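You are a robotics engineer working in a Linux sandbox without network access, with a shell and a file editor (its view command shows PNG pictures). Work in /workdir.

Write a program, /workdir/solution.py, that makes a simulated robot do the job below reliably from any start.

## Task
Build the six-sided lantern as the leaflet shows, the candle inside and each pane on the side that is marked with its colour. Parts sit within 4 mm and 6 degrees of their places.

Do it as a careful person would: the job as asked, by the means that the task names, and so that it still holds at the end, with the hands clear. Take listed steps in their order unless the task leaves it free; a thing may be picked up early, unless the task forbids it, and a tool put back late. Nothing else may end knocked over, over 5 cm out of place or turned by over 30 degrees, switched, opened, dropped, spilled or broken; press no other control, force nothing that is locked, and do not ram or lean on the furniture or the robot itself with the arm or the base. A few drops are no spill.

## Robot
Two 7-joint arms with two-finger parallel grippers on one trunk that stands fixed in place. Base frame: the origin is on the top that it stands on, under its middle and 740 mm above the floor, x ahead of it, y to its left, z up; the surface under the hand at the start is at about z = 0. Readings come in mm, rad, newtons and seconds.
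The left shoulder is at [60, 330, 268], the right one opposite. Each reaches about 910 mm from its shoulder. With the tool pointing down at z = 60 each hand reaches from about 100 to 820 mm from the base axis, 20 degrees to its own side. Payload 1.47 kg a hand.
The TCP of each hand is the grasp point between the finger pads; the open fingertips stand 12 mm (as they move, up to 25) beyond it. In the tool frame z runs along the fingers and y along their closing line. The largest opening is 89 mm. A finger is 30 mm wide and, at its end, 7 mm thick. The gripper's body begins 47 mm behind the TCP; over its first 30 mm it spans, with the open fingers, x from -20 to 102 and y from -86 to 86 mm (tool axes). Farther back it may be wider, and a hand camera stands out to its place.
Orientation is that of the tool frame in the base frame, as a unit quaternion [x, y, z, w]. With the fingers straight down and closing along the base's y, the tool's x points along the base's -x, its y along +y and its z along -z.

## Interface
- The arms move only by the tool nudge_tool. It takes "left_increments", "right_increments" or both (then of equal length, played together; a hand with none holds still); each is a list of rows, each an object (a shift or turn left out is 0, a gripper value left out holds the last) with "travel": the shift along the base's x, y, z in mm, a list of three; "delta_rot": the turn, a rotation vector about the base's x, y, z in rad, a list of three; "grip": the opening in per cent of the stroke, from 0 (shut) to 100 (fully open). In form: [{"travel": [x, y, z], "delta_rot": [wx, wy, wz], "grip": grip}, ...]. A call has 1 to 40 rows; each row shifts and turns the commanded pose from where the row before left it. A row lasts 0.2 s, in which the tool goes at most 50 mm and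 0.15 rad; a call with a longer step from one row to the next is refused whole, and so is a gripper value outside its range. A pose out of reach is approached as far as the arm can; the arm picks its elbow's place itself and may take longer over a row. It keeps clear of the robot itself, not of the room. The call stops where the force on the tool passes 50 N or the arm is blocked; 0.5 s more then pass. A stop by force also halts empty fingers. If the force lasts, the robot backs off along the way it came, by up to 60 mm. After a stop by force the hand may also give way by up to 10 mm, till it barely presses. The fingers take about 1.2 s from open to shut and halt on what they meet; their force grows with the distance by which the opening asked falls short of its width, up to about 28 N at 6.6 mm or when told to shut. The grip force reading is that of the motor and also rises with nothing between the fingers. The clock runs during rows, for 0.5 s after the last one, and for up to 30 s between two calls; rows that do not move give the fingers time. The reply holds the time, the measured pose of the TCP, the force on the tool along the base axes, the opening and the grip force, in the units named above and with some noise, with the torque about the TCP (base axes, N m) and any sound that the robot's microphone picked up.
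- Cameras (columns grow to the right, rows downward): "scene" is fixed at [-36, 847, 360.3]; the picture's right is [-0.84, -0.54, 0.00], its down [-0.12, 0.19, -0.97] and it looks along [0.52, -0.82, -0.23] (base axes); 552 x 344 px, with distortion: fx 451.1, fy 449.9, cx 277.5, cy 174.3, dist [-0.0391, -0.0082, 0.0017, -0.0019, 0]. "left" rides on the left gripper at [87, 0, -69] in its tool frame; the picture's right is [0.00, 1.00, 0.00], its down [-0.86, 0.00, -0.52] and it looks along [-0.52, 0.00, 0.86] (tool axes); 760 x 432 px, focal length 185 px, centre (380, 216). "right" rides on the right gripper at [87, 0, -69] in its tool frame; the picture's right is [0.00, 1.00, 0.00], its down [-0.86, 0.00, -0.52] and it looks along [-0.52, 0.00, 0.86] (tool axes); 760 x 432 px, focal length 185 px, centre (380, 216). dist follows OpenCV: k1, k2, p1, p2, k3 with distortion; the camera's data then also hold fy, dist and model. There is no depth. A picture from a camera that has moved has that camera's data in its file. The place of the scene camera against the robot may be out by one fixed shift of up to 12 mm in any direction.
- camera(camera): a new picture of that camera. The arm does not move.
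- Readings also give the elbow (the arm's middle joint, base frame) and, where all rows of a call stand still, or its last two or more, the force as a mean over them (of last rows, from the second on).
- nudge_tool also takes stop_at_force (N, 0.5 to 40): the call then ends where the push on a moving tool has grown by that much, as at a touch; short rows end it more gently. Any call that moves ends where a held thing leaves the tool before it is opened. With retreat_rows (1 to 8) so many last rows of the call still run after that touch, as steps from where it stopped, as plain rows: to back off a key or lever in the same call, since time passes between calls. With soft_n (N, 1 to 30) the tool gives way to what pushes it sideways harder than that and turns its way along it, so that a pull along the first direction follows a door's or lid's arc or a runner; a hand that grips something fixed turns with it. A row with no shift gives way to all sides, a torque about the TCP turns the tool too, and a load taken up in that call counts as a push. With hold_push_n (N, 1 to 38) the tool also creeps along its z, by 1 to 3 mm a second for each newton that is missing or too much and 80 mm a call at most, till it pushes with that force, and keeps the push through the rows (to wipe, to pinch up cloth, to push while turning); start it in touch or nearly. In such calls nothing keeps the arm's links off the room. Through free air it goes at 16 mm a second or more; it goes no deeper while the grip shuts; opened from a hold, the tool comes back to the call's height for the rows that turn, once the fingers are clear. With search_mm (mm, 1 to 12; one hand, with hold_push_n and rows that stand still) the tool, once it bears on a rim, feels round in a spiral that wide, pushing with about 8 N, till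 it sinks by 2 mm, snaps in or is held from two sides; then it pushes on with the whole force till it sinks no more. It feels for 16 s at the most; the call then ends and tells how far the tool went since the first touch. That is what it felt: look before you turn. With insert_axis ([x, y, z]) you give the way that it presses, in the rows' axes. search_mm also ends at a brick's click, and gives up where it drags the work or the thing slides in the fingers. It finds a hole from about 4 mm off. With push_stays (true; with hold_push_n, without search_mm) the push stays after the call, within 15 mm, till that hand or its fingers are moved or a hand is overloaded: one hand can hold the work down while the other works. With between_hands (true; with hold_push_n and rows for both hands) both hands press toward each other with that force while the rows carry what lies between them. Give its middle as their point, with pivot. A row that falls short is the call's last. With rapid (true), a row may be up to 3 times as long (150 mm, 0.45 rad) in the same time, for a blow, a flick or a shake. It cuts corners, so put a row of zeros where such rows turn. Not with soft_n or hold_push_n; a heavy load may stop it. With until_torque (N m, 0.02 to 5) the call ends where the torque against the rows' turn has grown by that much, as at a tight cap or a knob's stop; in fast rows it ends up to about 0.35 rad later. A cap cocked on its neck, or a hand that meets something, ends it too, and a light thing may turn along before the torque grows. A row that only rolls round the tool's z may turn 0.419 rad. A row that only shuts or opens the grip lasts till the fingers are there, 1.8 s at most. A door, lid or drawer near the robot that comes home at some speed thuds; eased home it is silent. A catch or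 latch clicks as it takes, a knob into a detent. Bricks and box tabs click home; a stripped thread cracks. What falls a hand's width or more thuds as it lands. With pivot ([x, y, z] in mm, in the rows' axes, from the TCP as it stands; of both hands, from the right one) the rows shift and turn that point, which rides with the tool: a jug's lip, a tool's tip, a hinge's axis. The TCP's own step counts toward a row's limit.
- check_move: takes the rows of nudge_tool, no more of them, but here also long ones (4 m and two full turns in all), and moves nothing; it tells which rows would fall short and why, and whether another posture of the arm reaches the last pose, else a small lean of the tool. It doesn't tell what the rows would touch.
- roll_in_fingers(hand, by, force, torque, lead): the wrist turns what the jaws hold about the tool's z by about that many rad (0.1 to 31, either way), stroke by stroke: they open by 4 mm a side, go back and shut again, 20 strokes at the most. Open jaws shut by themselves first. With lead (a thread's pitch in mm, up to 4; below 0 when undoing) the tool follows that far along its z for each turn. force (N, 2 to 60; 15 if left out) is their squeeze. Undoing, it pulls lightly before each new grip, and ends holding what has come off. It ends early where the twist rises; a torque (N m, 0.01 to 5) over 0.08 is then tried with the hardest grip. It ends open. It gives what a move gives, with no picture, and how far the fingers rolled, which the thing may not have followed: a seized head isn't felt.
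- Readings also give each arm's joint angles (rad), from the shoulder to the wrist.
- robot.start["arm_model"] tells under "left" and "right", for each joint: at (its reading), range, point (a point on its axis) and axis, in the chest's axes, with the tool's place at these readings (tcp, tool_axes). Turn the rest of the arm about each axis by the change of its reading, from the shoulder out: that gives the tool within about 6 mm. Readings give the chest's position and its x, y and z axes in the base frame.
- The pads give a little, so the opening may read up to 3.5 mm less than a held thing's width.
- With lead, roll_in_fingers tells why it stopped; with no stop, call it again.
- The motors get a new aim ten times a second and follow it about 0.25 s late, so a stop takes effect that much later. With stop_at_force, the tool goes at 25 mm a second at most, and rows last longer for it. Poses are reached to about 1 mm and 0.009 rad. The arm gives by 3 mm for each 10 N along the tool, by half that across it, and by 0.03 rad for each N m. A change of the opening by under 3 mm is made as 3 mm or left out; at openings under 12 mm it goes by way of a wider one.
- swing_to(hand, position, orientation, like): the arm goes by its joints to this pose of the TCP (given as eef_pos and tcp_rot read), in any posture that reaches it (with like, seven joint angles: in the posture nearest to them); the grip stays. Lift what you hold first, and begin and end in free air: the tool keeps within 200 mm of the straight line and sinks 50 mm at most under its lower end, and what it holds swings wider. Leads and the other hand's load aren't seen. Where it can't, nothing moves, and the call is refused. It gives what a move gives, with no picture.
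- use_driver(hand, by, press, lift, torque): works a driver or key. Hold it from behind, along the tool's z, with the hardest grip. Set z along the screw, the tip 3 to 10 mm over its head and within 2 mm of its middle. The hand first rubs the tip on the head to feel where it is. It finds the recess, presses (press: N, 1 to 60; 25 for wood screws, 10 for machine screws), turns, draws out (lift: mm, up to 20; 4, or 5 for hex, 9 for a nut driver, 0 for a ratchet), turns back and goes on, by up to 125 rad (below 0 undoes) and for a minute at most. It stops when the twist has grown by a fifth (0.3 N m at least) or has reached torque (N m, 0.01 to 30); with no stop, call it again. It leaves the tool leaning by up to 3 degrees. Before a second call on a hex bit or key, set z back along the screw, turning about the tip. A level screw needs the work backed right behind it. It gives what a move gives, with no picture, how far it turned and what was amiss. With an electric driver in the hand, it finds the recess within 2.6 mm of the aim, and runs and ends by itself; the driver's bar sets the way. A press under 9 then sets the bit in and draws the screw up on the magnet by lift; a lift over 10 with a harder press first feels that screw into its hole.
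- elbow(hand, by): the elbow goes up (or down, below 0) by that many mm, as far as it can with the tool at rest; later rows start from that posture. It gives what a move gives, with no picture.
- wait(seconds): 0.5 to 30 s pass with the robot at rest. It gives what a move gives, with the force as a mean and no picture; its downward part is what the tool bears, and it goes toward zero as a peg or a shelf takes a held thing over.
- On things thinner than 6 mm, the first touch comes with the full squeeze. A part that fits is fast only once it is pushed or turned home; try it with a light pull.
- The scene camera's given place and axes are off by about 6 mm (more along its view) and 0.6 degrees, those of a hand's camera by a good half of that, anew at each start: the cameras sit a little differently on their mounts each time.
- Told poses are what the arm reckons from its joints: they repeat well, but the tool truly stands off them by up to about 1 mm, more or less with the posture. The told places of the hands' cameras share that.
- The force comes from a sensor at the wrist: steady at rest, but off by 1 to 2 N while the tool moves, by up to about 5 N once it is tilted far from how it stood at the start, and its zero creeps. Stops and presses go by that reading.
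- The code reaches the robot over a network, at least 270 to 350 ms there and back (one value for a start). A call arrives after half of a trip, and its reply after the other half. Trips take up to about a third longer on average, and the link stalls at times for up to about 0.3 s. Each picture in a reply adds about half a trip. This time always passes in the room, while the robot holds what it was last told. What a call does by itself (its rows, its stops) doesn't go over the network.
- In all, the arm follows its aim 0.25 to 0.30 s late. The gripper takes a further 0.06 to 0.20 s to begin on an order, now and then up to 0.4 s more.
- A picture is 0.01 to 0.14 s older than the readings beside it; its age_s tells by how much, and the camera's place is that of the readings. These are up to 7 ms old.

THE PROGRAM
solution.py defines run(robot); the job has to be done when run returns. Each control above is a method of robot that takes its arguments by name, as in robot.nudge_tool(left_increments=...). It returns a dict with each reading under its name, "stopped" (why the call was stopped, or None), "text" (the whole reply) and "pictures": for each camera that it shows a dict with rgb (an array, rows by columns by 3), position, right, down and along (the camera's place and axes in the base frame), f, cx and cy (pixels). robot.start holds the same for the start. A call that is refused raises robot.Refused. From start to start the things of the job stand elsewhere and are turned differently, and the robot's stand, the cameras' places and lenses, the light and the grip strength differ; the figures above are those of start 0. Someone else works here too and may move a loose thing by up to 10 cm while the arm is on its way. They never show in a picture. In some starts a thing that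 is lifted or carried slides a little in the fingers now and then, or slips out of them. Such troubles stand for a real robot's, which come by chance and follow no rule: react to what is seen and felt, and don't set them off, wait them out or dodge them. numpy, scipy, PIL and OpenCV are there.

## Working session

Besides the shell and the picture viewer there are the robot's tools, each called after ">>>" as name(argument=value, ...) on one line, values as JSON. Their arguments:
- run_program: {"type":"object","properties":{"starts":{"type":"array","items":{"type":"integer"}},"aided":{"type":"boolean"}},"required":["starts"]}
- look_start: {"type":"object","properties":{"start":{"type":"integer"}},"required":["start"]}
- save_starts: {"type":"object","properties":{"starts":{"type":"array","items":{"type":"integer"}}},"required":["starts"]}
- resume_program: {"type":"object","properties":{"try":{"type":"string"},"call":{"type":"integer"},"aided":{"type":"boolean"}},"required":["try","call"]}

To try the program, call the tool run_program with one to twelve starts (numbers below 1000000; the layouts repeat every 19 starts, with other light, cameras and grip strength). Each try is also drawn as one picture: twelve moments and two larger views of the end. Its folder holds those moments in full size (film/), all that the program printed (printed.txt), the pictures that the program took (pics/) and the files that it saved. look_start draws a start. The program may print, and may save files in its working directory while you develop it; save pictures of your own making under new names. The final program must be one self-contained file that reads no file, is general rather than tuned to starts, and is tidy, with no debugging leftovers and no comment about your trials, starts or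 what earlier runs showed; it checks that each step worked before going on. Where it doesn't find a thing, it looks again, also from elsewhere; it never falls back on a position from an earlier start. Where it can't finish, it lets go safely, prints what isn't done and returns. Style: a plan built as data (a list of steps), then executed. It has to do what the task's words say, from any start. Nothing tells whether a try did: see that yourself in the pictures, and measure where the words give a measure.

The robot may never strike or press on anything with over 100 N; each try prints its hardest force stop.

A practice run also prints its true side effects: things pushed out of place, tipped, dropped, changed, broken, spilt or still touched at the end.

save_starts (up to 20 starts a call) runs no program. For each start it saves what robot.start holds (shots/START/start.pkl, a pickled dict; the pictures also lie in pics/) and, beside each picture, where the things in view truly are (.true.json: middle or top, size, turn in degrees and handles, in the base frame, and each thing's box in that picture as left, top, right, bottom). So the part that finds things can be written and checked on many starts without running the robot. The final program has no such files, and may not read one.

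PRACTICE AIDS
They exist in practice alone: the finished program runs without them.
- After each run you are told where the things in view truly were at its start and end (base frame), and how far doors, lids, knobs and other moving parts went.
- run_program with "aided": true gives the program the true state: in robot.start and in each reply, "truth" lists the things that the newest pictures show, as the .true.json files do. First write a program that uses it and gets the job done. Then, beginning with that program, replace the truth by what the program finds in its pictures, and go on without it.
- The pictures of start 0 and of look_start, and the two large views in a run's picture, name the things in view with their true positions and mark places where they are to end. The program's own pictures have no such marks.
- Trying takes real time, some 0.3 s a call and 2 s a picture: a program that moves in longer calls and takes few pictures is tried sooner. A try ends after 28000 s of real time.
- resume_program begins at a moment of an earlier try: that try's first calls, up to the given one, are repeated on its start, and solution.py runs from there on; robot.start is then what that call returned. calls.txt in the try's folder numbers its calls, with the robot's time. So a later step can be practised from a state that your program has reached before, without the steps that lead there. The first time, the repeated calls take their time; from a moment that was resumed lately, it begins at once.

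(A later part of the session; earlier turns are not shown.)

View /workdir/v.png

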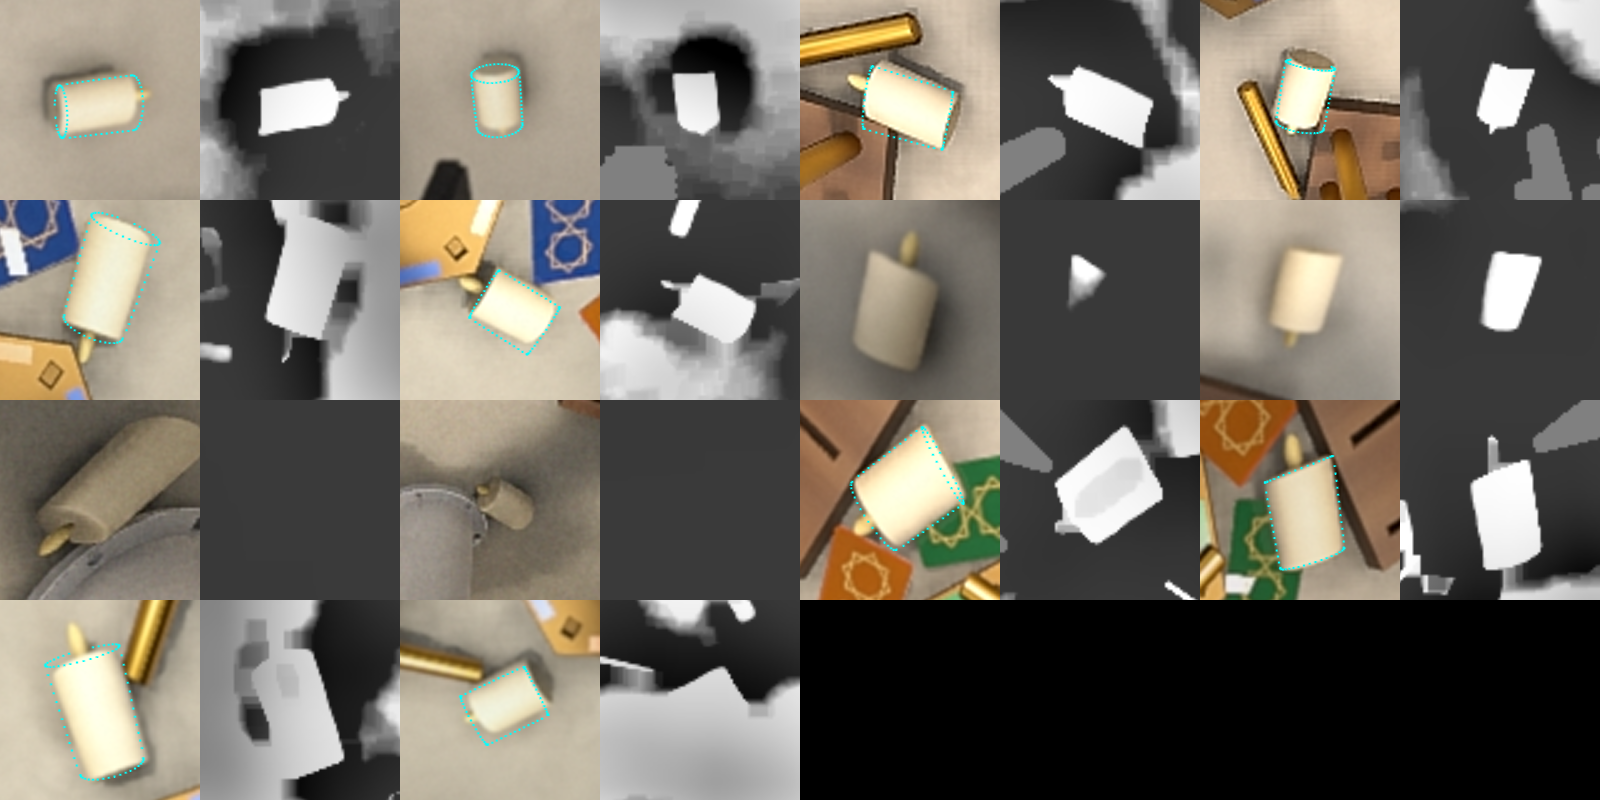

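```bash
cd /workdir && ls && wc -l src/*.py && cat mk.sh && cat src/a_head.py src/b_shapes.py
```

```text
calib0.py
dev.py
drop.py
exp.py
held.pkl
layouts.png
layouts.py
lib.py
loose.py
m_left.png
m_right.png
m_scene.png
meas.py
mk.sh
mkexp.py
mkheld.py
o1.txt
o2.txt
pics
proto.py
proto_full.py
rect.py
runs
shots
solution.py
spy.py
src
src_v22
start0
strays.pkl
t1.py
t10.py
t11.py
t12.py
t13.py
t14.py
t15.py
t16.py
t17.py
t18.py
t2.py
t20.py
t21.py
t22.py
t23.py
t24.py
t25.py
t26.py
t27.py
t28.py
t3.py
t4.py
t5.py
t6.py
t7.py
t8.py
t9.py
v.png
v2.png
   79 src/a_head.py
  192 src/b_shapes.py
  145 src/c_vision.py
  235 src/d_search.py
  250 src/e_hands.py
  274 src/f_world.py
  275 src/g_job.py
 1450 total
#!/bin/bash
cd /workdir; cat src/[a-y]_*.py > solution.py; for f in "$@"; do cat $f >> solution.py; done; python3 -c "import ast;ast.parse(open('solution.py').read())"; wc -l solution.py
"""Builds the six-sided lantern: candle, six posts, six panes, roof.

Every part is found with the hand cameras by fitting its known shape to the pictures. Lengths are in mm, angles
in degrees, and a place is a 4 x 4 matrix in the base frame.
"""
from collections import namedtuple
from dataclasses import dataclass
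from functools import cached_property
from itertools import islice, permutations, product

import cv2
import numpy as np
from scipy.ndimage import gaussian_filter, gaussian_filter1d
from scipy.spatial import ConvexHull
from scipy.spatial.transform import Rotation


# ---------------------------------------------------------------- places

def place(x=0.0, y=0.0, z=0.0, yaw=0.0):
    return twist([x, y, z, 0, 0, yaw])


def twist(step):
    """The place given by a shift and a rotation vector."""
    return frame(Rotation.from_rotvec(np.array(step[3:], float), degrees=True).as_matrix(), step[:3])


def frame(axes, origin):
    out = np.eye(4)
    out[:3, :3], out[:3, 3] = axes, origin
    return out


def untwist(at):
    return np.r_[at[:3, 3], Rotation.from_matrix(at[:3, :3]).as_rotvec(degrees=True)]


def inverse(at):
    return frame(at[:3, :3].T, -at[:3, :3].T @ at[:3, 3])


def apply(at, points):
    return np.asarray(points, float) @ at[:3, :3].T + at[:3, 3]


def yaw_of(at):
    return np.degrees(np.arctan2(at[1, 0], at[0, 0]))


def lean_of(at):
    return np.degrees(np.arccos(min(1.0, abs(at[2, 2]))))


def wrap(angle, period=360):
    return (angle + period / 2) % period - period / 2


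def gap(a, b):
    """Level distance between two places."""
    return np.linalg.norm(a[:2, 3] - b[:2, 3])


def unit(vector):
    return vector / (np.linalg.norm(vector) + 1e-9)


def ring(radius, z, corners=24):
    turn = np.arange(corners) * 2 * np.pi / corners
    return np.column_stack([radius * np.cos(turn), radius * np.sin(turn), np.full(corners, float(z))])


def oblong(x0, x1, half_y, z):
    return np.array([[x0, -half_y, z], [x1, -half_y, z], [x1, half_y, z], [x0, half_y, z]], float)


def block(x, y, z):
    return np.array([[a, b, c] for a in x for b in y for c in z], float)


# ---------------------------------------------------------------- the kit

class Shape:
    """A rigid thing in its own frame: sharp edges, round rods, clear slabs, convex solids and patches of colour."""

    def __init__(self):
        self.edges = np.zeros((0, 2, 3))
        self.rods, self.slabs, self.solids, self.patches = [], [], [], []

    def line(self, a, b, spacing=4.0):
        a, b = np.array(a, float), np.array(b, float)
        length = np.linalg.norm(b - a)
        count = max(1, round(length / spacing))
        points = a + (b - a) * ((np.arange(count) + 1) / (count + 1))[:, None]
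        self.edges = np.vstack([self.edges, np.stack([points, np.tile((b - a) / length, (count, 1))], 1)])
        return self

    def loop(self, corners, spacing=4.0):
        for a, b in zip(corners, np.roll(corners, -1, 0)):
            self.line(a, b, spacing)
        return self

    def rod(self, radius, low, high):
        self.rods.append((np.eye(4), radius, low, high))
        return self

    def slab(self, middle, half):
        self.slabs.append((middle, np.array(half)))
        return self.solid(apply(middle, block(*[(-h, h) for h in half])))

    def solid(self, *corners):
        corners = np.vstack(corners)
        self.solids.append((corners, np.unique(ConvexHull(corners).equations.round(5), axis=0)))
        return self

    def patch(self, colour, points, weight=1.0):
        self.patches.append((colour, np.array(points, float), weight))
        return self

    def add(self, other, at):
        moved = np.stack([apply(at, other.edges[:, 0]), other.edges[:, 1] @ at[:3, :3].T], 1)
        self.edges = np.vstack([self.edges, moved])
        self.rods += [(at @ rod[0], *rod[1:]) for rod in other.rods]
        self.slabs += [(at @ middle, half) for middle, half in other.slabs]
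        self.solids += [(apply(at, corners), faces @ inverse(at)) for corners, faces in other.solids]
        self.patches += [(colour, apply(at, points), weight) for colour, points, weight in other.patches]
        return self

    @property
    def corners(self):
        return np.vstack([np.zeros((0, 3))] + [corners for corners, _ in self.solids])

    def clearance(self, points):
        """About how far each point is from the solids; below 0 inside them."""
        return np.min([(points @ faces[:, :3].T + faces[:, 3]).max(-1) for _, faces in self.solids], 0)

    def outline(self, eye):
        """Points and directions of all the edges, with the outlines of rods and slabs as seen from the eye."""
        found = [self.edges]
        for at, radius, low, high in self.rods:
            x, y, _ = apply(inverse(at), eye)
            if np.hypot(x, y) > 1.5 * radius:
                for side in (-1, 1):
                    turn = np.arctan2(y, x) + side * np.arccos(radius / np.hypot(x, y))
                    spot = radius * np.cos(turn), radius * np.sin(turn)
                    found.append(Shape().line(*apply(at, [(*spot, low), (*spot, high)])).edges)
        for at, half in self.slabs:
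            for corner, axis in product(block(*[(-h, h) for h in half]), range(3)):
                facing = np.delete(np.sign(corner) * apply(inverse(at), eye) > half, axis)
                if corner[axis] < 0 and facing.sum() == 1:
                    found.append(Shape().line(*apply(at, [corner, corner + 2 * half * np.eye(3)[axis]])).edges)
        found = np.vstack(found)
        return found[:, 0], found[:, 1]


DECK = 22.0                 # top of the plinth and of the post holder
POST_CIRCLE = 60.2
POST_LENGTH, TENON = 124.0, 14.0
PANE_WIDTH, PANE_HEIGHT = 51.0, 108.0
SLOT_FLOOR = 8.0            # where posts and panes stand in their holders
CANDLE_HEIGHT, RECESS_FLOOR = 48.5, 8.0
ROOF_SKIRT = 10.0
POST_TOP = DECK + POST_LENGTH - TENON

MARK = block([61.8], [-12, -4, 4, 12], [DECK])
PANE_FACE = block([-18, -6, 6, 18], [0], [55, 70, 85, 100])
POST_MIDDLE = ring(1.5, POST_LENGTH, 9)
NOTCHES = [apply(place(yaw=yaw), block([5, 5.8, 6.5], [-1, 0, 1], [POST_LENGTH])) for yaw in (120, -120, 60, -60)]
SOCKETS = [place(yaw=60 * k) @ place(POST_CIRCLE, 0, DECK - TENON) for k in range(6)]
SIDES = [place(yaw=60 * k + 30) @ place(POST_CIRCLE * np.cos(np.pi / 6), 0, DECK, 90) for k in range(6)]
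POST_SLOTS = [place(x, y, SLOT_FLOOR) for y in (30, -30) for x in (55, 0, -55)]
PANE_SLOTS = [place(x, y, SLOT_FLOOR) for x in (-42, 42) for y in (-55, 0, 55)]


def plinth_shape():
    shape = Shape().loop(ring(80.35, DECK, 6)).loop(ring(19.75, DECK, 36))
    shape.solid(ring(80.35, DECK, 6), ring(82, 0, 6))
    for k in range(6):
        corner, side = place(yaw=60 * k), place(yaw=60 * k + 30)
        shape.loop(apply(corner, oblong(53.4, 67.0, 5.3, DECK)), 3)
        shape.loop(apply(side, oblong(56.7, 66.85, 17.15, DECK)), 3)
        shape.patch("mark", apply(side, MARK))
        shape.patch("warm", apply(corner, [(30, 0, DECK), (45, 0, DECK), (40, 23, DECK), (72, 0, DECK)]))
        shape.patch("table", apply(side, block([82], [-30, -10, 10, 30], [0])))
    return shape


def plain_post_shape():
    shape = Shape().rod(8.9, TENON, POST_LENGTH - 2)
    shape.solid(ring(9, TENON, 12), ring(9, POST_LENGTH - 2, 12), ring(7, POST_LENGTH, 12))
    return shape.patch("brass", block([0], [0], [45, 70, 95, 120]), 0.5)


def round_post_shape():
    """A post of which it is not known how it is turned about its axis."""
    shape = plain_post_shape().rod(4.5, 0, TENON).solid(ring(4.5, 0, 12), ring(4.5, TENON, 12))
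    return shape.loop(ring(4.5, 0, 12)).loop(ring(8.9, TENON, 16)).loop(ring(9, POST_LENGTH - 1.8, 16))


def post_shape():
    """A post from close by, with its tenon and its two grooves."""
    shape = plain_post_shape().loop(oblong(-5.3, 5.3, 4.0, 0), 1.5).solid(block([-5.3, 5.3], [-4, 4], [0, TENON]))
    for radius, z in ((8.9, TENON), (9, POST_LENGTH - 2), (7, POST_LENGTH)):
        rim = ring(radius, z)
        for k in sorted(set(range(24)) - {7, 8, 15, 16}):
            shape.line(rim[k], rim[(k + 1) % 24])
    for groove in (place(yaw=120), place(yaw=-120)):
        shape.line(*apply(groove, block([4.15], [-2.25, 2.25], [POST_LENGTH])), 1.5)
        for y in (-2.25, 2.25):
            shape.line(*apply(groove, block([8.7], [y], [TENON, POST_LENGTH - 2])))
            shape.line(*apply(groove, block([4.15, 6.6], [y], [POST_LENGTH])), 1.2)
    return shape


def loose_pane_shape():
    """A pane with play in its slot: it hides what is behind it, but its edges tell nothing."""
    half = PANE_WIDTH / 2
    shape = Shape().solid(block([-half, half], [-2, 2], [0, 16]), block([-half, half], [-5, 5], [PANE_HEIGHT]))
    return shape.patch("glass", block([-18, 18], [0], [55, 95]))


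def holder_shape(half_x, half_y, top, slots, slot_x, slot_y):
    shape = Shape().loop(oblong(-half_x, half_x, half_y, top), 3).loop(oblong(-half_x, half_x, half_y, 0), 5)
    for slot in slots:
        shape.loop(apply(slot, oblong(-slot_x, slot_x, slot_y, top - SLOT_FLOOR)), 3)
    shape.solid(block([-half_x, half_x], [-half_y, half_y], [0, top]))
    for colour, grow, z in (("wood", -7, top), ("table", 9, 0)):
        rim = Shape().loop(oblong(-half_x - grow, half_x + grow, half_y + grow, z), 20)
        shape.patch(colour, rim.edges[:, 0])
    return shape


def candle_shape():
    shape = Shape().rod(19, 2, CANDLE_HEIGHT).loop(ring(19, CANDLE_HEIGHT, 36)).loop(ring(18.7, 0.5, 36))
    shape.solid(ring(18.7, 0), ring(19, CANDLE_HEIGHT)).solid(ring(4, CANDLE_HEIGHT, 6), ring(4, 68, 6))
    return shape.patch("cream", ring(13, CANDLE_HEIGHT, 12)).patch("table", ring(30, CANDLE_HEIGHT, 12))


def roof_shape():
    shape = Shape().loop(ring(76, 14, 6), 3).rod(8, 70, 88)
    shape.solid(ring(76, 0, 6), ring(76, 14, 6), ring(42, 32, 6))
    shape.solid(ring(34, 32, 12), ring(34, 45, 12), ring(24, 60, 12), ring(8, 68, 12))
    shape.solid(ring(8, 68, 12), ring(10, 92, 12), ring(3, 102, 12))
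    for k in range(6):
        shape.patch("brass", apply(place(yaw=60 * k), [(66, 0, 18), (50, 29, 18), (45, 0, 30), (15, 0, 64)]))
        shape.patch("table", apply(place(yaw=60 * k + 30), block([76], [-28, 0, 28], [0])))
    return shape


POST, CANDLE, ROOF = post_shape(), candle_shape(), roof_shape()
PANE = Shape().slab(place(z=PANE_HEIGHT / 2), [PANE_WIDTH / 2, 2, PANE_HEIGHT / 2])
POST_HOLDER = holder_shape(80, 50, DECK, POST_SLOTS, 6.8, 5.3)
PANE_HOLDER = holder_shape(80, 75, 24, PANE_SLOTS, 27, 3.2)


def finger_length(opening):
    """How far the fingertips stand beyond the TCP."""
    return 25 - 13 * (opening / 89) ** 2


def gripper_shape(opening):
    """The hand in its tool frame."""
    shape = Shape().solid(block([-38, 38], [-52, 52], [-150, -47]))
    inner, tip = opening / 2 + 1.5, finger_length(opening)
    for side in (-1, 1):
        shape.solid(block([-16, 16], [side * inner, side * (inner + 8)], [tip]),
                    block([-17, 17], [side * inner, side * (inner + 17)], [tip - 42]))
        shape.solid(block([-18, 18], [side * (inner + 3), side * (inner + 20)], [tip - 40]),
                    block([-18, 18], [side * 10, side * (inner / 2 + 62)], [-60]))
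    return shape
```

```bash
cd /workdir && cat src/c_vision.py
```

```text
# ---------------------------------------------------------------- seeing

CAMERA_IN_TOOL = frame(Rotation.from_euler("y", -31.1, degrees=True).as_matrix() @ place(yaw=90)[:3, :3], [87, 0, -69])
Fit = namedtuple("Fit", "at share count spread")


class View:
    """A picture of a hand camera. The mount is that camera's offset from its told place."""

    def __init__(self, picture, mount, opening):
        self.rgb = np.asarray(picture["rgb"], np.uint8)
        self.focal = picture["f"]
        self.centre = np.array([picture["cx"], picture["cy"]]) - 0.5
        axes = Rotation.from_matrix(np.column_stack([picture[k] for k in ("right", "down", "along")])).as_matrix()
        self.told = frame(axes, picture["position"])
        self.tool = self.told @ inverse(CAMERA_IN_TOOL)
        self.mount = mount
        self.gripper = Shape().add(gripper_shape(opening), self.tool)

    @property
    def camera(self):
        return self.told @ self.mount

    @cached_property
    def tones(self):
        return Tones(self)

    def pixels(self, points):
        seen = apply(inverse(self.camera), points)
        return self.focal * seen[..., :2] / np.maximum(seen[..., 2:], 1.0) + self.centre

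    def sample(self, pixels, image=None):
        columns, rows = np.moveaxis(np.float32(pixels), -1, 0)
        return np.float32(cv2.remap(self.rgb if image is None else image, columns, rows, cv2.INTER_LINEAR))

    def inside(self, pixels, border=4):
        return ((pixels > border) & (pixels < np.array(self.rgb.shape[1::-1]) - 1 - border)).all(-1)

    def hidden(self, points, shape, margin):
        """Which points lie behind the shape's solids, grown by the margin."""
        eye = self.camera[:3, 3]
        out = np.zeros(len(points), bool)
        for _, faces in shape.solids:
            start = points @ faces[:, :3].T + faces[:, 3] - margin
            end = faces[:, :3] @ eye + faces[:, 3] - margin
            crossing = start / np.where(start == end, 1e-9, start - end)
            enter = np.where((start > 0) & (end <= 0), crossing, 0).max(1)
            leave = np.where((start <= 0) & (end > 0), crossing, 1).min(1)
            out |= (enter < leave) & ~((start > 0) & (end > 0)).any(1)
        return out

    def shows(self, points, own, others):
        free = self.inside(self.pixels(points)) & ~self.hidden(points, self.gripper, 1.0)
        return free & ~self.hidden(points, own, -0.4) & ~self.hidden(points, others, 1.5)


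class Probe:
    """The contrast across each visible edge point of a shape in one view, and how those points move with it."""
    STEP = 0.25

    def __init__(self, view, shape, at, others, reach):
        points, directions = shape.outline(apply(inverse(at), view.camera[:3, 3]))
        shown = view.shows(apply(at, points), Shape().add(shape, at), others)
        points, directions = points[shown], directions[shown]
        to_camera = inverse(view.camera) @ at
        seen, along = apply(to_camera, points), directions @ to_camera[:3, :3].T
        plane = np.cross(seen, along)
        plane /= np.linalg.norm(plane[:, :2], axis=1, keepdims=True) + 1e-9
        slope = plane * view.focal / seen[:, 2:]
        own = slope @ to_camera[:3, :3]
        self.by_place = np.hstack([own, np.radians(np.cross(points, own))])
        self.by_mount = -np.hstack([slope, np.radians(np.cross(seen, slope))])
        self.offsets = np.arange(-reach - 1.5, reach + 1.6, self.STEP)
        self.contrast = np.zeros((len(points), len(self.offsets)))
        if len(points):
            rays = view.pixels(apply(at, points))[:, None] + self.offsets[:, None] * plane[:, None, :2]
            change = gaussian_filter1d(view.sample(rays), 0.5 / self.STEP, axis=1, order=1) / self.STEP
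            self.contrast = np.linalg.norm(change, axis=2)

    def support(self, steps):
        """How well the edges would lie on contrast after each of these small steps of the shape."""
        peaks = self.contrast - gaussian_filter1d(self.contrast, 2.0 / self.STEP, axis=1, mode="nearest")
        peaks = np.maximum(peaks, 0)
        peaks = gaussian_filter1d(peaks / (peaks + 4), 0.6 / self.STEP, axis=1)
        index = np.rint((steps @ self.by_place.T - self.offsets[0]) / self.STEP).astype(int)
        return peaks[np.arange(len(peaks)), np.clip(index, 0, len(self.offsets) - 1)].sum(1)

    def nearest(self, reach):
        """The offset in pixels of the picture's edge from each point, and whether there is such an edge."""
        before, here, after = self.contrast[:, :-2], self.contrast[:, 1:-1], self.contrast[:, 2:]
        offsets = self.offsets[1:-1]
        merit = np.sqrt(here) * np.exp(-0.5 * (offsets / reach) ** 2) * ((here > before) & (here >= after) & (here > 5))
        pick = np.arange(len(merit)), merit.argmax(1)
        bend = np.minimum(before[pick] - 2 * here[pick] + after[pick], -1e-6)
        offset = offsets[pick[1]] + self.STEP * np.clip((before[pick] - after[pick]) / (2 * bend), -1, 1)
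        return offset, merit[pick] > 0


ON_TABLE = np.array([20, 20, 0, 0, 0, 20.0])


def snap(views, shape, starts, others, span, toll=0.0, start_toll=0.0):
    """The place with the best edge support on grids round the starts, that far along and about each own axis."""
    shares = np.stack(np.meshgrid(*(np.linspace(-1, 1, 13) if s else [0.0] for s in span)), -1).reshape(-1, 6)
    support = np.array([sum(Probe(view, shape, at, others, 16).support(shares * span) for view in views)
                        - start_toll * k for k, at in enumerate(starts)]) - toll * np.sqrt(abs(shares)).sum(1)
    start, step = np.unravel_index(support.argmax(), support.shape)
    return starts[start] @ twist(shares[step] * span)


def fit(views, shape, at, others, freedom=ON_TABLE, mount_freedom=np.zeros(6), reaches=(2.5, 1.5, 1.0, 1.0)):
    """Moves the shape, and the camera's mount if that is given freedom, till its edges lie on those in the views."""
    freedom = np.r_[freedom, mount_freedom]
    free = freedom > 0
    prior, total = np.diag(1 / freedom[free] ** 2), np.zeros(free.sum())
    for reach in reaches:
        probes = [Probe(view, shape, at, others, 2 * reach) for view in views]
        offset, found = np.hstack([probe.nearest(reach) for probe in probes])
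        slopes = np.vstack([np.hstack([probe.by_place, probe.by_mount]) for probe in probes])[:, free]
        step = np.zeros(12)
        for _ in range(6):
            miss = offset - slopes @ step[free]
            weight = found / (1 + (miss / (0.4 * reach)) ** 2)
            information = (slopes.T * weight) @ slopes + prior
            step[free] = np.linalg.solve(information, (slopes.T * weight) @ offset - prior @ total)
        total += step[free]
        at = at @ twist(step[:6])
        for view in views:
            view.mount = view.mount @ twist(step[6:])
    spread = np.zeros(12)
    spread[free] = np.sqrt(np.diag(np.linalg.inv(information)))
    return Fit(at, (found * (abs(miss) < 0.8)).sum() / max(1, len(miss)), len(miss), spread[:6])


def fit_mount(sightings, shape):
    """Finds a camera's mount from its views of a shape on the table, each with the place where it seemed to be."""
    views = [view for view, _ in sightings]
    effects = np.vstack([np.hstack([np.eye(3, 2), -view.camera[:3, :3]]) for view in views])
    x, y, *shift = np.linalg.lstsq(effects, np.hstack([at[:3, 3] for _, at in sightings]), rcond=None)[0]
    for view in views:
        view.mount = view.mount @ place(*shift)
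    at = place(x, y, 0, yaw_of(sightings[-1][1]))
    return fit(views, shape, at, Shape(), ON_TABLE, np.array([3, 3, 3, 0.6, 0.6, 0.6]), (4, 2.5, 1.5, 1, 1))
```

```bash
cd /workdir && cat src/d_search.py
```

```text
# Ranges of log(red / green), log(green / blue) and log(green), each taken against the table's.
TONES = {
    "table": [(-0.08, 0.07), (-0.1, 0.12), (-9, 0.16)],
    "cream": [(-0.15, 0.08), (-0.08, 0.25), (0.16, 9)],
    "wood": [(0.08, 0.38), (0.02, 0.33), (-9, -0.2)],
    "warm": [(0.09, 0.36), (0.3, 0.72), (-9, 9)],
    "brass": [(0.08, 0.6), (0.55, 9), (-9, 9)],
    "green": [(-9, -0.06), (0.1, 9), (-9, 9)],
    "blue": [(-9, 0.1), (-9, -0.14), (-9, 9)],
    "orange": [(0.34, 9), (0.05, 9), (-9, 9)],
    "peach": [(0.12, 0.5), (0.2, 0.8), (-0.03, 9)],
}
COLOURS = ("blue", "green", "orange")
MARK_TONES = ("blue", "green", "peach")
BLENDS = {"glass": COLOURS, "mark": MARK_TONES}
WORK_AREA = np.array([(40.0, -520.0), (640.0, 660.0)])


class Tones:
    """The colours in a view, freed of the camera's cast."""

    def __init__(self, view):
        self.view, self.maps = view, {}
        table = block(range(100, 520, 20), range(-300, 460, 20), [0])
        table = table[view.shows(table, Shape(), Shape())]
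        white = np.median(view.sample(view.pixels(table)[None])[0], 0) if len(table) else view.rgb.mean((0, 1))
        smooth = cv2.GaussianBlur(np.float32(view.rgb), (0, 0), 0.6)
        red, green, blue = np.moveaxis(np.log((smooth + 4) / (white + 4)), 2, 0)
        self.ratios = np.float16(np.dstack([red - green, green - blue, green]))
        rows, columns = np.mgrid[2:view.rgb.shape[0]:4, 2:view.rgb.shape[1]:4]
        rays = np.dstack([(np.dstack([columns, rows]) - view.centre) / view.focal, np.ones(rows.shape)])
        covered = view.hidden(apply(view.camera, 400 * rays.reshape(-1, 3)), view.gripper, 2.0)
        self.clear = cv2.resize(np.uint8(~covered).reshape(rows.shape), view.rgb.shape[1::-1])

    def likeness(self, colour):
        """From 0 to 1 for each pixel."""
        if colour in BLENDS:
            return np.max([self.likeness(one) for one in BLENDS[colour]], 0)
        low, high = np.float32(TONES[colour]).T
        return np.clip(np.minimum(self.ratios - low, high - self.ratios).min(2) / 0.08 + 0.5, 0, 1)

    def votes(self, colour, points):
        """1 where a point shows that colour, -1 where it shows another, 0 where it is out of sight."""
        if colour not in self.maps:
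            self.maps[colour] = np.int16(100 * (2 * self.likeness(colour) - 1) * self.clear)
        return self.view.sample(self.view.pixels(points), self.maps[colour]) / 100


def likely_places(views, shape, area, yaws, count=6, cell=4.0, rim=32):
    """The places in the area where the views best show the shape's colours."""
    x, y = np.meshgrid(*(np.arange(low - rim * cell, high + rim * cell, cell) for low, high in area.T), indexing="ij")
    spots = [(colour, point, weight) for colour, points, weight in shape.patches for point in points]
    maps = {(colour, z): sum(view.tones.votes(colour, np.dstack([x, y, np.full(x.shape, z)])) for view in views)
            for colour, z in {(colour, point[2]) for colour, point, _ in spots}}
    rows, columns = np.array(x.shape) - 2 * rim
    score = np.zeros((len(yaws), rows, columns), np.float32)
    for layer, yaw in zip(score, yaws):
        cells = rim + np.rint(apply(place(yaw=yaw), [point for _, point, _ in spots]) / cell).astype(int)
        for (colour, point, weight), (i, j, _) in zip(spots, cells):
            layer += weight * maps[colour, point[2]][i:i + rows, j:j + columns]
    found = []
    for _ in range(count):
        k, i, j = np.unravel_index(score.argmax(), score.shape)
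        found.append(place(x[i + rim, j + rim], y[i + rim, j + rim], 0, yaws[k]))
        score[abs(yaws - yaws[k]) <= 15, max(0, i - 4):i + 5, max(0, j - 4):j + 5] = -np.inf
    return found


def colour_match(views, shape, at, others):
    """The share of the shape's patches in sight that show their colour."""
    total = seen = 0.0
    for view in views:
        for colour, points, weight in shape.patches:
            points = apply(at, points)
            points = points[view.shows(points, Shape(), others)]
            if len(points):
                total += weight * view.tones.votes(colour, points[None]).sum()
                seen += weight * len(points)
    return 0.5 + 0.5 * total / seen if seen else 0.0


def best_views(views, shape, at, others, count=4):
    """The views that show most of the shape, and show it largest."""
    def extent(view):
        points = apply(at, shape.outline(apply(inverse(at), view.camera[:3, 3]))[0][::3])
        points = points[view.shows(points, Shape().add(shape, at), others)]
        return (1 / np.linalg.norm(points - view.camera[:3, 3], axis=1)).sum()
    return sorted(views, key=extent, reverse=True)[:count]


def colour_votes(views, colours, points, others):
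    """For each colour, the share of the points in sight that show it."""
    votes = [[view.tones.votes(colour, points[None])[0][view.shows(points, Shape(), others)] for view in views]
             for colour in colours]
    return np.array([(np.hstack(some) + 1).sum() / max(2, 2 * len(np.hstack(some))) for some in votes])


def two_of_each(votes):
    """Gives six things two of each colour by their votes; None if another way to do so is nearly as good."""
    orders = sorted(set(permutations([0, 0, 1, 1, 2, 2])), key=lambda order: -votes[range(6), order].sum())
    if votes[range(6), orders[0]].sum() - votes[range(6), orders[1]].sum() < 0.3:
        return None
    return [COLOURS[k] for k in orders[0]]


# ---------------------------------------------------------------- a part that may lie anyhow

def unexplained(view, part, known):
    """Votes for each pixel: for the part's colour in patches of its size, but not where a known part accounts for it."""
    likeness = cv2.morphologyEx(view.tones.likeness(part.tone), cv2.MORPH_CLOSE, np.ones((7, 7)))
    breadth = int(2 * np.ptp(part.kind.shape.corners[:, 0]))
    votes = 2 * likeness - 0.7 - 1.3 * cv2.blur(likeness, (breadth, breadth)) ** 2
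    for other in known:
        cover = np.zeros(votes.shape, np.uint8)
        for corners, _ in other.kind.standing.solids:
            cv2.fillConvexPoly(cover, cv2.convexHull(np.int32(view.pixels(apply(other.at, corners)).round())), 1)
        cover = cv2.dilate(cover, np.ones((3, 3))) > 0
        votes[cover] = np.maximum(votes[cover], 0) * (other.tone != part.tone)
    return votes * view.tones.clear


def blobs(views, maps, count=7, cell=8.0):
    """Yields the spots over the table that get most votes."""
    steps = [np.arange(low, high, cell) for low, high in WORK_AREA.T] + [np.arange(cell / 2, 120, cell)]
    grid = np.stack(np.meshgrid(*steps, indexing="ij"), -1)
    rows = grid.reshape(len(grid), -1, 3)
    total = sum(view.sample(view.pixels(rows), votes) for view, votes in zip(views, maps)).reshape(grid.shape[:3])
    total = gaussian_filter(np.maximum(total, 0) ** 2, 1.5)
    for _ in range(count):
        spot = grid[np.unravel_index(total.argmax(), total.shape)]
        total[np.linalg.norm(grid - spot, axis=3) < 40] = -1
        yield spot


def fill_blob(views, maps, shape, spot):
    """The place near a spot in which the shape covers most votes, by ever finer random trials, and those votes."""
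    random = np.random.default_rng(0)
    points = random.uniform(shape.corners.min(0), shape.corners.max(0), (1000, 3))
    points = points[shape.clearance(points) < 0][:80]
    middle = points.mean(0)
    turns, spots = Rotation.from_quat(random.normal(size=(3000, 4))), random.normal(spot, 10, (3000, 3))
    for size in np.geomspace(1, 0.05, 12):
        cloud = (points - middle) @ turns.inv().as_matrix()
        spots[:, 2] = np.maximum(spots[:, 2], -cloud[..., 2].min(1))
        merit = np.zeros(len(spots))
        for view, votes in zip(views, maps):
            pixels = view.pixels(spots[:, None] + cloud)
            spread = pixels - pixels.mean(1, keepdims=True)
            merit += view.sample(pixels, votes).mean(1) * np.sqrt(abs(np.linalg.det(spread.transpose(0, 2, 1) @ spread)))
        best = np.argsort(-merit)[:12].repeat(40)
        at = frame(turns[best[0]].as_matrix(), spots[best[0]]) @ place(*-middle)
        turns = turns[best] * Rotation.from_rotvec(random.normal(0, 0.3 * size, (len(best), 3)))
        spots = random.normal(spots[best], 10 * size)
    return at, merit.max()


def end_for_end(at, length):
    return at @ twist([0, 0, length, 180, 0, 0])


def right_way_round(views, shape, at):
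    """Shifts a round part along its axis, or turns it end for end, till its outline is what stands out in the views."""
    radius, length = shape.corners.max(0)[[0, 2]]
    along, across = np.arange(-25.0, length + 26), np.array([-radius - 4, *radius * np.linspace(-0.76, 0.76, 7), radius + 4])
    stands_out = 0
    for view in views:
        side = unit(np.cross(at[:3, 2], at[:3, 3] - view.camera[:3, 3]))
        points = at[:3, 3] + along[:, None, None] * at[:3, 2] + across[:, None] * side
        tones = np.log(view.sample(view.pixels(points)) + 8)
        change = tones[:, 1:-1, None] - tones[:, None, [0, -1]]
        change = np.linalg.norm(change - 0.7 * change.mean(3, keepdims=True), axis=3).min(2)
        stands_out = stands_out + np.tanh(change / 0.2) - 0.5
    strip = block(across[1:-1], [0], along).reshape(-1, len(along), 3).swapaxes(0, 1)
    choices = [turned @ place(z=shift) for turned in (np.eye(4), end_for_end(np.eye(4), length)) for shift in range(-22, 23)]
    return at @ max(choices, key=lambda choice: stands_out[shape.clearance(apply(inverse(choice), strip)) < 0].sum())


def notch_contrast(view, at):
    """How much a post's top differs from its middle at the two notches that its grooves leave, and opposite them."""
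    tones = np.log(view.sample(view.pixels(apply(at, [POST_MIDDLE] + NOTCHES))) + 8)
    return np.linalg.norm(tones[1:] - tones[0].mean(0), axis=2).mean(1) @ [1, 1, -1, -1]


def fit_loose(views, kind, at, others, reaches=(4, 2.5, 1.5, 1, 1)):
    """Fits a part that is free to lie any way, from about this place."""
    freedom = np.array([3, 3, 3, 3, 3, 3 * (not kind.rolls)])
    at = snap(views, kind.rough, [at], others, [0, 0, 6, 0, 0, 30 * (kind.name == "roof")], toll=2)
    found = fit(views, kind.rough, at, others, freedom, reaches=reaches)
    if kind.rolls and lean_of(found.at) > 45:
        found = fit(views, kind.rough, right_way_round(views, kind.rough, found.at), others, freedom)
    elif found.at[2, 2] < 0 and kind.name != "roof":
        found = fit(views, kind.rough, end_for_end(found.at, kind.rough.corners[:, 2].max()), others, freedom)
    if kind.name == "post" and lean_of(found.at) <= 45:
        above = [view for view in views if apply(inverse(found.at), view.camera[:3, 3])[2] > POST_LENGTH + 60]
        rolls = [found.at @ place(yaw=yaw) for yaw in range(0, 360, 4)]
        at = max(rolls, key=lambda at: sum(notch_contrast(view, at) for view in above))
        found = found._replace(at=fit(views, POST, at, others, np.array([1, 1, 1, 1, 1, 5])).at)
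    return found


# ---------------------------------------------------------------- a part in the fingers

def fit_in_hand(view, part, held, others):
    """The part's place in the tool frame if it has slid straight down or twisted, or None if it is not seen there."""
    shape, up = Shape().add(part.kind.shape, held), (view.tool @ held)[:3, 2]
    if part.colour:
        slides = np.arange(-34, 6, 0.5)
        strip = apply(view.tool @ held, block(np.arange(-24.5, 25), [0], [PANE_HEIGHT]))
        strip = strip[np.argsort(np.linalg.norm(strip - view.camera[:3, 3], axis=1))]
        line = np.vstack([strip, strip + strip[-1] - strip[0]]) + slides[:, None, None] * up
        likeness = view.tones.likeness(part.colour)
        votes = np.max([view.sample(view.pixels(line + y * view.tool[:3, 1]), likeness) for y in (-1, 0, 1)], 0)
        merit = votes[:, :len(strip)].mean(1) - votes[:, len(strip):].mean(1)
        if merit.max() < 0.3:
            return None
        at = frame(view.tool[:3, :3], view.tool[:3, 3] + slides[merit.argmax()] * up)
        found = fit([view], shape, at, others, np.array([0, 1, 0, 0.3, 0, 0]), reaches=(1.5, 1, 1))
    else:
        twists = part.kind.name == "roof" or wrap(15 * round(heading_of(inverse(held)) / 15)) in GROOVE_IN_SIGHT
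        starts = [frame(view.tool[:3, :3], view.tool[:3, 3] + slide * up) for slide in range(0, -33, -4)]
        at = snap([view], shape, starts, others, [0, 1.5, 2, 0, 0, 0], start_toll=0.4)
        at = snap([view], shape, [at], others, [0, 0, 1.5, 0, 3 * (part.kind.name != "candle"), 9 * twists], toll=3)
        found = fit([view], shape, at, others, np.array([0.5, 1, 3, 0.3, 0.3, 3 * twists]), reaches=(1.5, 1, 1))
    return inverse(view.tool) @ found.at @ held if found.share > 0.45 else None


def fit_from_two_sides(views, part, held, others):
    """The part's place in the tool frame of the first view, after any slide or swivel between the pads, or None."""
    tool, down = views[0].tool, -held[:3, 2]
    starts = [tool @ twist([*slide * down, 0, swivel, 0]) for slide in range(-6, 37, 6) for swivel in range(-21, 22, 3)]
    at = snap(views, Shape().add(part.kind.rough, held), starts, others, [8, 0, 4, 0, 0, 0]) @ held
    found = fit_loose(views, part.kind, at, others, reaches=(2.5, 1.5, 1, 1))
    return inverse(tool) @ found.at if found.share > 0.55 else None
```

```bash
cd /workdir && cat src/e_hands.py
```

```text
# ---------------------------------------------------------------- moving

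TOOL_DOWN = np.diag([-1.0, 1.0, -1.0, 1.0])
STROKE = 89.0
TRAVEL_HEIGHT = 280.0
TRUNK_ROOM = 150.0          # the least distance of an elbow from the trunk's axis
ELBOW_ROOM = 130.0          # what stands beside the robot is unknown, so the elbows stay this close or as they began


class Trouble(Exception):
    """A step did not go as planned."""


def tool_at(spot, heading, z=None):
    """The tool pointing down at this spot, its camera looking along the heading."""
    return place(spot[0], spot[1], spot[2] if z is None else z, heading) @ TOOL_DOWN


def heading_of(tool):
    _, _, z, w = Rotation.from_matrix((tool @ TOOL_DOWN)[:3, :3]).as_quat()
    return np.degrees(2 * np.arctan2(z, w))


def raised(at, by):
    return place(z=by) @ at


def at_height(at, z):
    return raised(at, z - at[2, 3])


def blend(a, b, share):
    turn = Rotation.from_matrix(b[:3, :3] @ a[:3, :3].T).as_rotvec()
    return frame(Rotation.from_rotvec(turn * share).as_matrix() @ a[:3, :3], a[:3, 3] + (b[:3, 3] - a[:3, 3]) * share)


def straight(a, b, step=40.0, turn=7.0):
    change = untwist(inverse(a) @ b)
    count = int(max(1, np.ceil(np.linalg.norm(change[:3]) / step), np.ceil(np.linalg.norm(change[3:]) / turn)))
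    return [blend(a, b, (k + 1) / count) for k in range(count)]


def rows_along(start, path):
    return [{"travel": (b[:3, 3] - a[:3, 3]).tolist(),
             "delta_rot": Rotation.from_matrix(b[:3, :3] @ a[:3, :3].T).as_rotvec().tolist()}
            for a, b in zip([start] + path, path)]


class Arm:
    """The links of one arm. Like the robot, it follows a path with the least turning of its joints."""

    def __init__(self, model, chest):
        self.zero, self.limits = np.array(model["at"]), np.array(model["range"])
        self.points = np.add(model["point"], chest)
        self.axes = model["axis"] / np.linalg.norm(model["axis"], axis=1, keepdims=True)
        self.tool = frame(Rotation.from_matrix(np.transpose(model["tool_axes"])).as_matrix(), np.add(model["tcp"], chest))

    def links(self, joints):
        """The tool's place, and a point on each joint's axis with that axis."""
        moved, points, axes = np.eye(4), [], []
        for point, axis, change in zip(self.points, self.axes, joints - self.zero):
            points.append(apply(moved, point))
            axes.append(moved[:3, :3] @ axis)
            turn = cv2.Rodrigues(axis * change)[0]
            moved = moved @ frame(turn, point - turn @ point)
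        return moved @ self.tool, np.array(points), np.array(axes)

    def solve(self, joints, goal):
        """The posture near this one that reaches the goal, or None."""
        for _ in range(30):
            tool, points, axes = self.links(joints)
            miss = np.r_[(goal[:3, 3] - tool[:3, 3]) / 1000, cv2.Rodrigues(goal[:3, :3] @ tool[:3, :3].T)[0].ravel()]
            if np.linalg.norm(miss) < 0.001:
                free = (joints > self.limits[:, 0] + 0.05) & (joints < self.limits[:, 1] - 0.05)
                return joints if free.all() and joints[3] > 0.7 and np.hypot(*points[3, :2]) > TRUNK_ROOM else None
            step = np.linalg.pinv(np.vstack([np.cross(axes, tool[:3, 3] - points).T / 1000, axes.T])) @ miss
            joints = joints + step / max(1, abs(step).max() / 0.2)
        return None

    def sticks_out(self, joints):
        """How far the elbow's housing stands out sideways past the shoulder."""
        _, points, axes = self.links(joints)
        outward, hub = np.sign(points[0, 1]), points[3] - 115 * axes[3]
        rim = outward * hub[1] + 45 * np.hypot(axes[3, 0], axes[3, 2])
        return max(rim, outward * points[2, 1] + 60) - abs(points[0, 1])

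    def follows(self, joints, path, room):
        """Whether the arm gets along the path from this posture with that much room for its elbow."""
        for goal in path:
            joints = self.solve(joints, goal)
            if joints is None or self.sticks_out(joints) > room:
                return False
        return True


class Hand:
    """One arm with its gripper and camera. Its places are those that its camera reckons with."""

    def __init__(self, robot, name, readings):
        self.robot, self.name, self.readings = robot, name, readings
        self.side = 1 if name == "left" else -1
        self.arm = Arm(robot.start["arm_model"][name], robot.start["chest position"])
        self.shoulder = self.arm.points[0, :2]
        self.mount = np.eye(4)
        self.offset = np.zeros(3)
        self.part = self.as_taken = self.held = None        # the part in the fingers, and its place in the tool frame
        self.elbow_room = max(ELBOW_ROOM, self.arm.sticks_out(np.array(self.read("joint angles"))))

    def read(self, what):
        return self.readings[f"{self.name}_{what}"]

    @property
    def at(self):
        return frame(Rotation.from_quat(self.read("tcp_rot")).as_matrix(), self.offset + self.read("eef_pos"))

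    def polar(self, at):
        x, y = at[:2, 3] - self.shoulder
        return np.hypot(x, y), np.degrees(np.arctan2(y, x))

    def wrist(self, at):
        """The wrist's turn from the middle of its range, where the camera looks back at the shoulder."""
        return wrap(heading_of(at) - self.polar(at)[1] - 180)

    def arc(self, a, b, step=40.0, turn=7.5):
        """A path round the shoulder on which the wrist does not pass its stop."""
        ends = np.array([[*self.polar(at), at[2, 3], self.wrist(at)] for at in (a, b)])
        leans = [inverse(tool_at(at[:3, 3], heading_of(at))) @ at for at in (a, b)]
        radius, azimuth, z, wrist = ends[1] - ends[0]
        length = np.linalg.norm([radius, np.radians(azimuth) * ends[:, 0].max(), z])
        angle = np.hypot(azimuth + wrist, np.linalg.norm(untwist(inverse(leans[0]) @ leans[1])[3:]))
        count = int(max(1, np.ceil(length / step), np.ceil(angle / turn)))
        path = []
        for share in (np.arange(count) + 1) / count:
            radius, azimuth, z, wrist = ends[0] + (ends[1] - ends[0]) * share
            spot = np.r_[self.shoulder + radius * place(yaw=azimuth)[:2, 0], z]
            path.append(tool_at(spot, azimuth + wrist + 180) @ blend(*leans, share))
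        return path

    def route(self, a, b, **pace):
        """The path between two places: up if need be, across at a safe height, and down."""
        over_a, over_b = (at_height(at, max(at[2, 3], TRAVEL_HEIGHT)) for at in (a, b))
        return straight(a, over_a, **pace) + self.arc(over_a, over_b, **pace) + straight(over_b, b, **pace)

    def posture(self, path, extra_room=0):
        """Joint angles at the path's beginning from which the arm can follow it with its elbow tucked in, or None."""
        azimuth, wrist = np.radians([self.polar(path[0])[1], self.wrist(path[0])])
        for swivel in (0, 0.4, -0.4, 0.8, -0.8, 1.2, -1.2, 1.6, -1.6):
            seed = np.array([-self.side * azimuth + swivel, 0, -swivel, 1.9, 0, 1.25, self.side * wrist])
            joints = self.arm.solve(seed, path[0])
            if joints is not None and self.arm.follows(joints, path, self.elbow_room + extra_room):
                return joints
        return None

    def swing(self, goal, joints=None):
        """Brings the empty hand up, and over to a high place in that posture or in a comfortable one."""
        for extra_room in (0, 300):
            joints = self.posture([goal], extra_room) if joints is None else joints
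        if joints is None:
            raise Trouble(f"the {self.name} arm does not reach there")
        self.rise()
        try:
            reply = self.robot.swing_to(hand=self.name, position=goal[:3, 3].tolist(), like=joints.tolist(),
                                        orientation=Rotation.from_matrix(goal[:3, :3]).as_quat().tolist())
        except self.robot.Refused as refusal:
            raise Trouble(f"the {self.name} arm cannot swing there ({refusal})")
        self.readings.update(reply)
        if reply["stopped"]:
            raise Trouble(f"the {self.name} arm did not get there ({reply['stopped']})")

    def send(self, rows, opening=None, **options):
        """Plays the rows, and returns why they were stopped, if they were."""
        if opening is not None:
            rows = [dict(row, grip=float(np.clip(100 * opening / STROKE, 0, 100))) for row in rows]
        for first in range(0, len(rows), 40):
            reply = self.robot.nudge_tool(**{f"{self.name}_increments": rows[first:first + 40]}, **options)
            self.readings.update(reply)
            if reply["stopped"]:
                return reply["stopped"]
        return None

    def follow(self, path, opening=None):
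        stopped = self.send(rows_along(self.at, path) + [{"travel": [0, 0, 0]}] * 2, opening)
        miss = untwist(inverse(path[-1]) @ self.at)
        if stopped or np.linalg.norm(miss[:3]) > 15 or np.linalg.norm(miss[3:]) > 4:
            raise Trouble(f"the {self.name} arm did not get there ({stopped or 'out of reach'})")

    def manages(self, path):
        return self.arm.follows(np.array(self.read("joint angles")), path, self.elbow_room + 300)

    def travel(self, goal):
        path = self.arc(self.at, goal, 25) if gap(self.at, goal) < 25 else self.route(self.at, goal)
        if not self.manages(path):
            raise Trouble(f"the {self.name} arm cannot get there with this grip")
        self.follow(path)

    def rise(self, step=40.0):
        if self.at[2, 3] < TRAVEL_HEIGHT - 10:
            self.glide(at_height(self.at, TRAVEL_HEIGHT), step=step)

    def glide(self, goal, opening=None, step=25.0):
        self.follow(straight(self.at, goal, step), opening)

    def settle(self, goal, within=0.3):
        """Comes to the goal as closely as the joints allow."""
        for attempt in range(5):
            miss = untwist(inverse(self.at) @ goal)
            if np.linalg.norm(miss[:2]) < within + 0.04 * attempt and abs(miss[2]) < 1 and abs(miss[3:]).max() < 0.35:
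                return
            self.glide(goal, step=12)
        if np.linalg.norm(self.at[:3, 3] - goal[:3, 3]) > 3:
            raise Trouble(f"the {self.name} arm is held back")

    def shift(self, by, step, opening=None, **options):
        """A straight move from the commanded place, which leaves a sideways press as it is."""
        count = int(max(1, np.ceil(np.linalg.norm(by) / step)))
        return self.send([{"travel": (np.array(by, float) / count).tolist()}] * count, opening, **options)

    def feel_down(self, by, step, force, **options):
        """Goes down by that much or till it touches, and tells whether it touched."""
        return by > 0.2 and self.shift([0, 0, -by], step, stop_at_force=force, **options) is not None

    def lower(self, goal, guarded):
        """Comes down to the goal, feeling its way over the last stretch; tells whether it got there untouched."""
        self.glide(raised(goal, np.clip(self.at[2, 3] - goal[2, 3], 0, guarded)))
        return not self.feel_down(self.at[2, 3] - goal[2, 3], 5, 5)

    def push_home(self, goal, depth):
        """Pushes the part down into a seat that deep, yielding sideways at its mouth; returns how far it stays short."""
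        def short():
            return self.at[2, 3] - goal[2, 3]
        if not (self.feel_down(short() - max(depth - 20, -6), 1.5, 10, soft_n=1) or self.feel_down(short() - 8, 4, 8)):
            self.feel_down(short() + 6, 1.5, 8)
        return short()

    def grip(self, opening):
        self.send([{}], opening)

    def holds(self, kind):
        return abs(self.read("opening") - kind.width) < min(4, kind.width / 2)

    def can_follow(self, path):
        reply = self.robot.check_move(**{f"{self.name}_increments": rows_along(self.at, path)})
        return not reply.get("would fall short")

    def look(self):
        view = View(self.robot.camera(camera=self.name)["pictures"][self.name], self.mount, self.read("opening"))
        self.offset = view.tool[:3, 3] - self.read("eef_pos")
        return view
```

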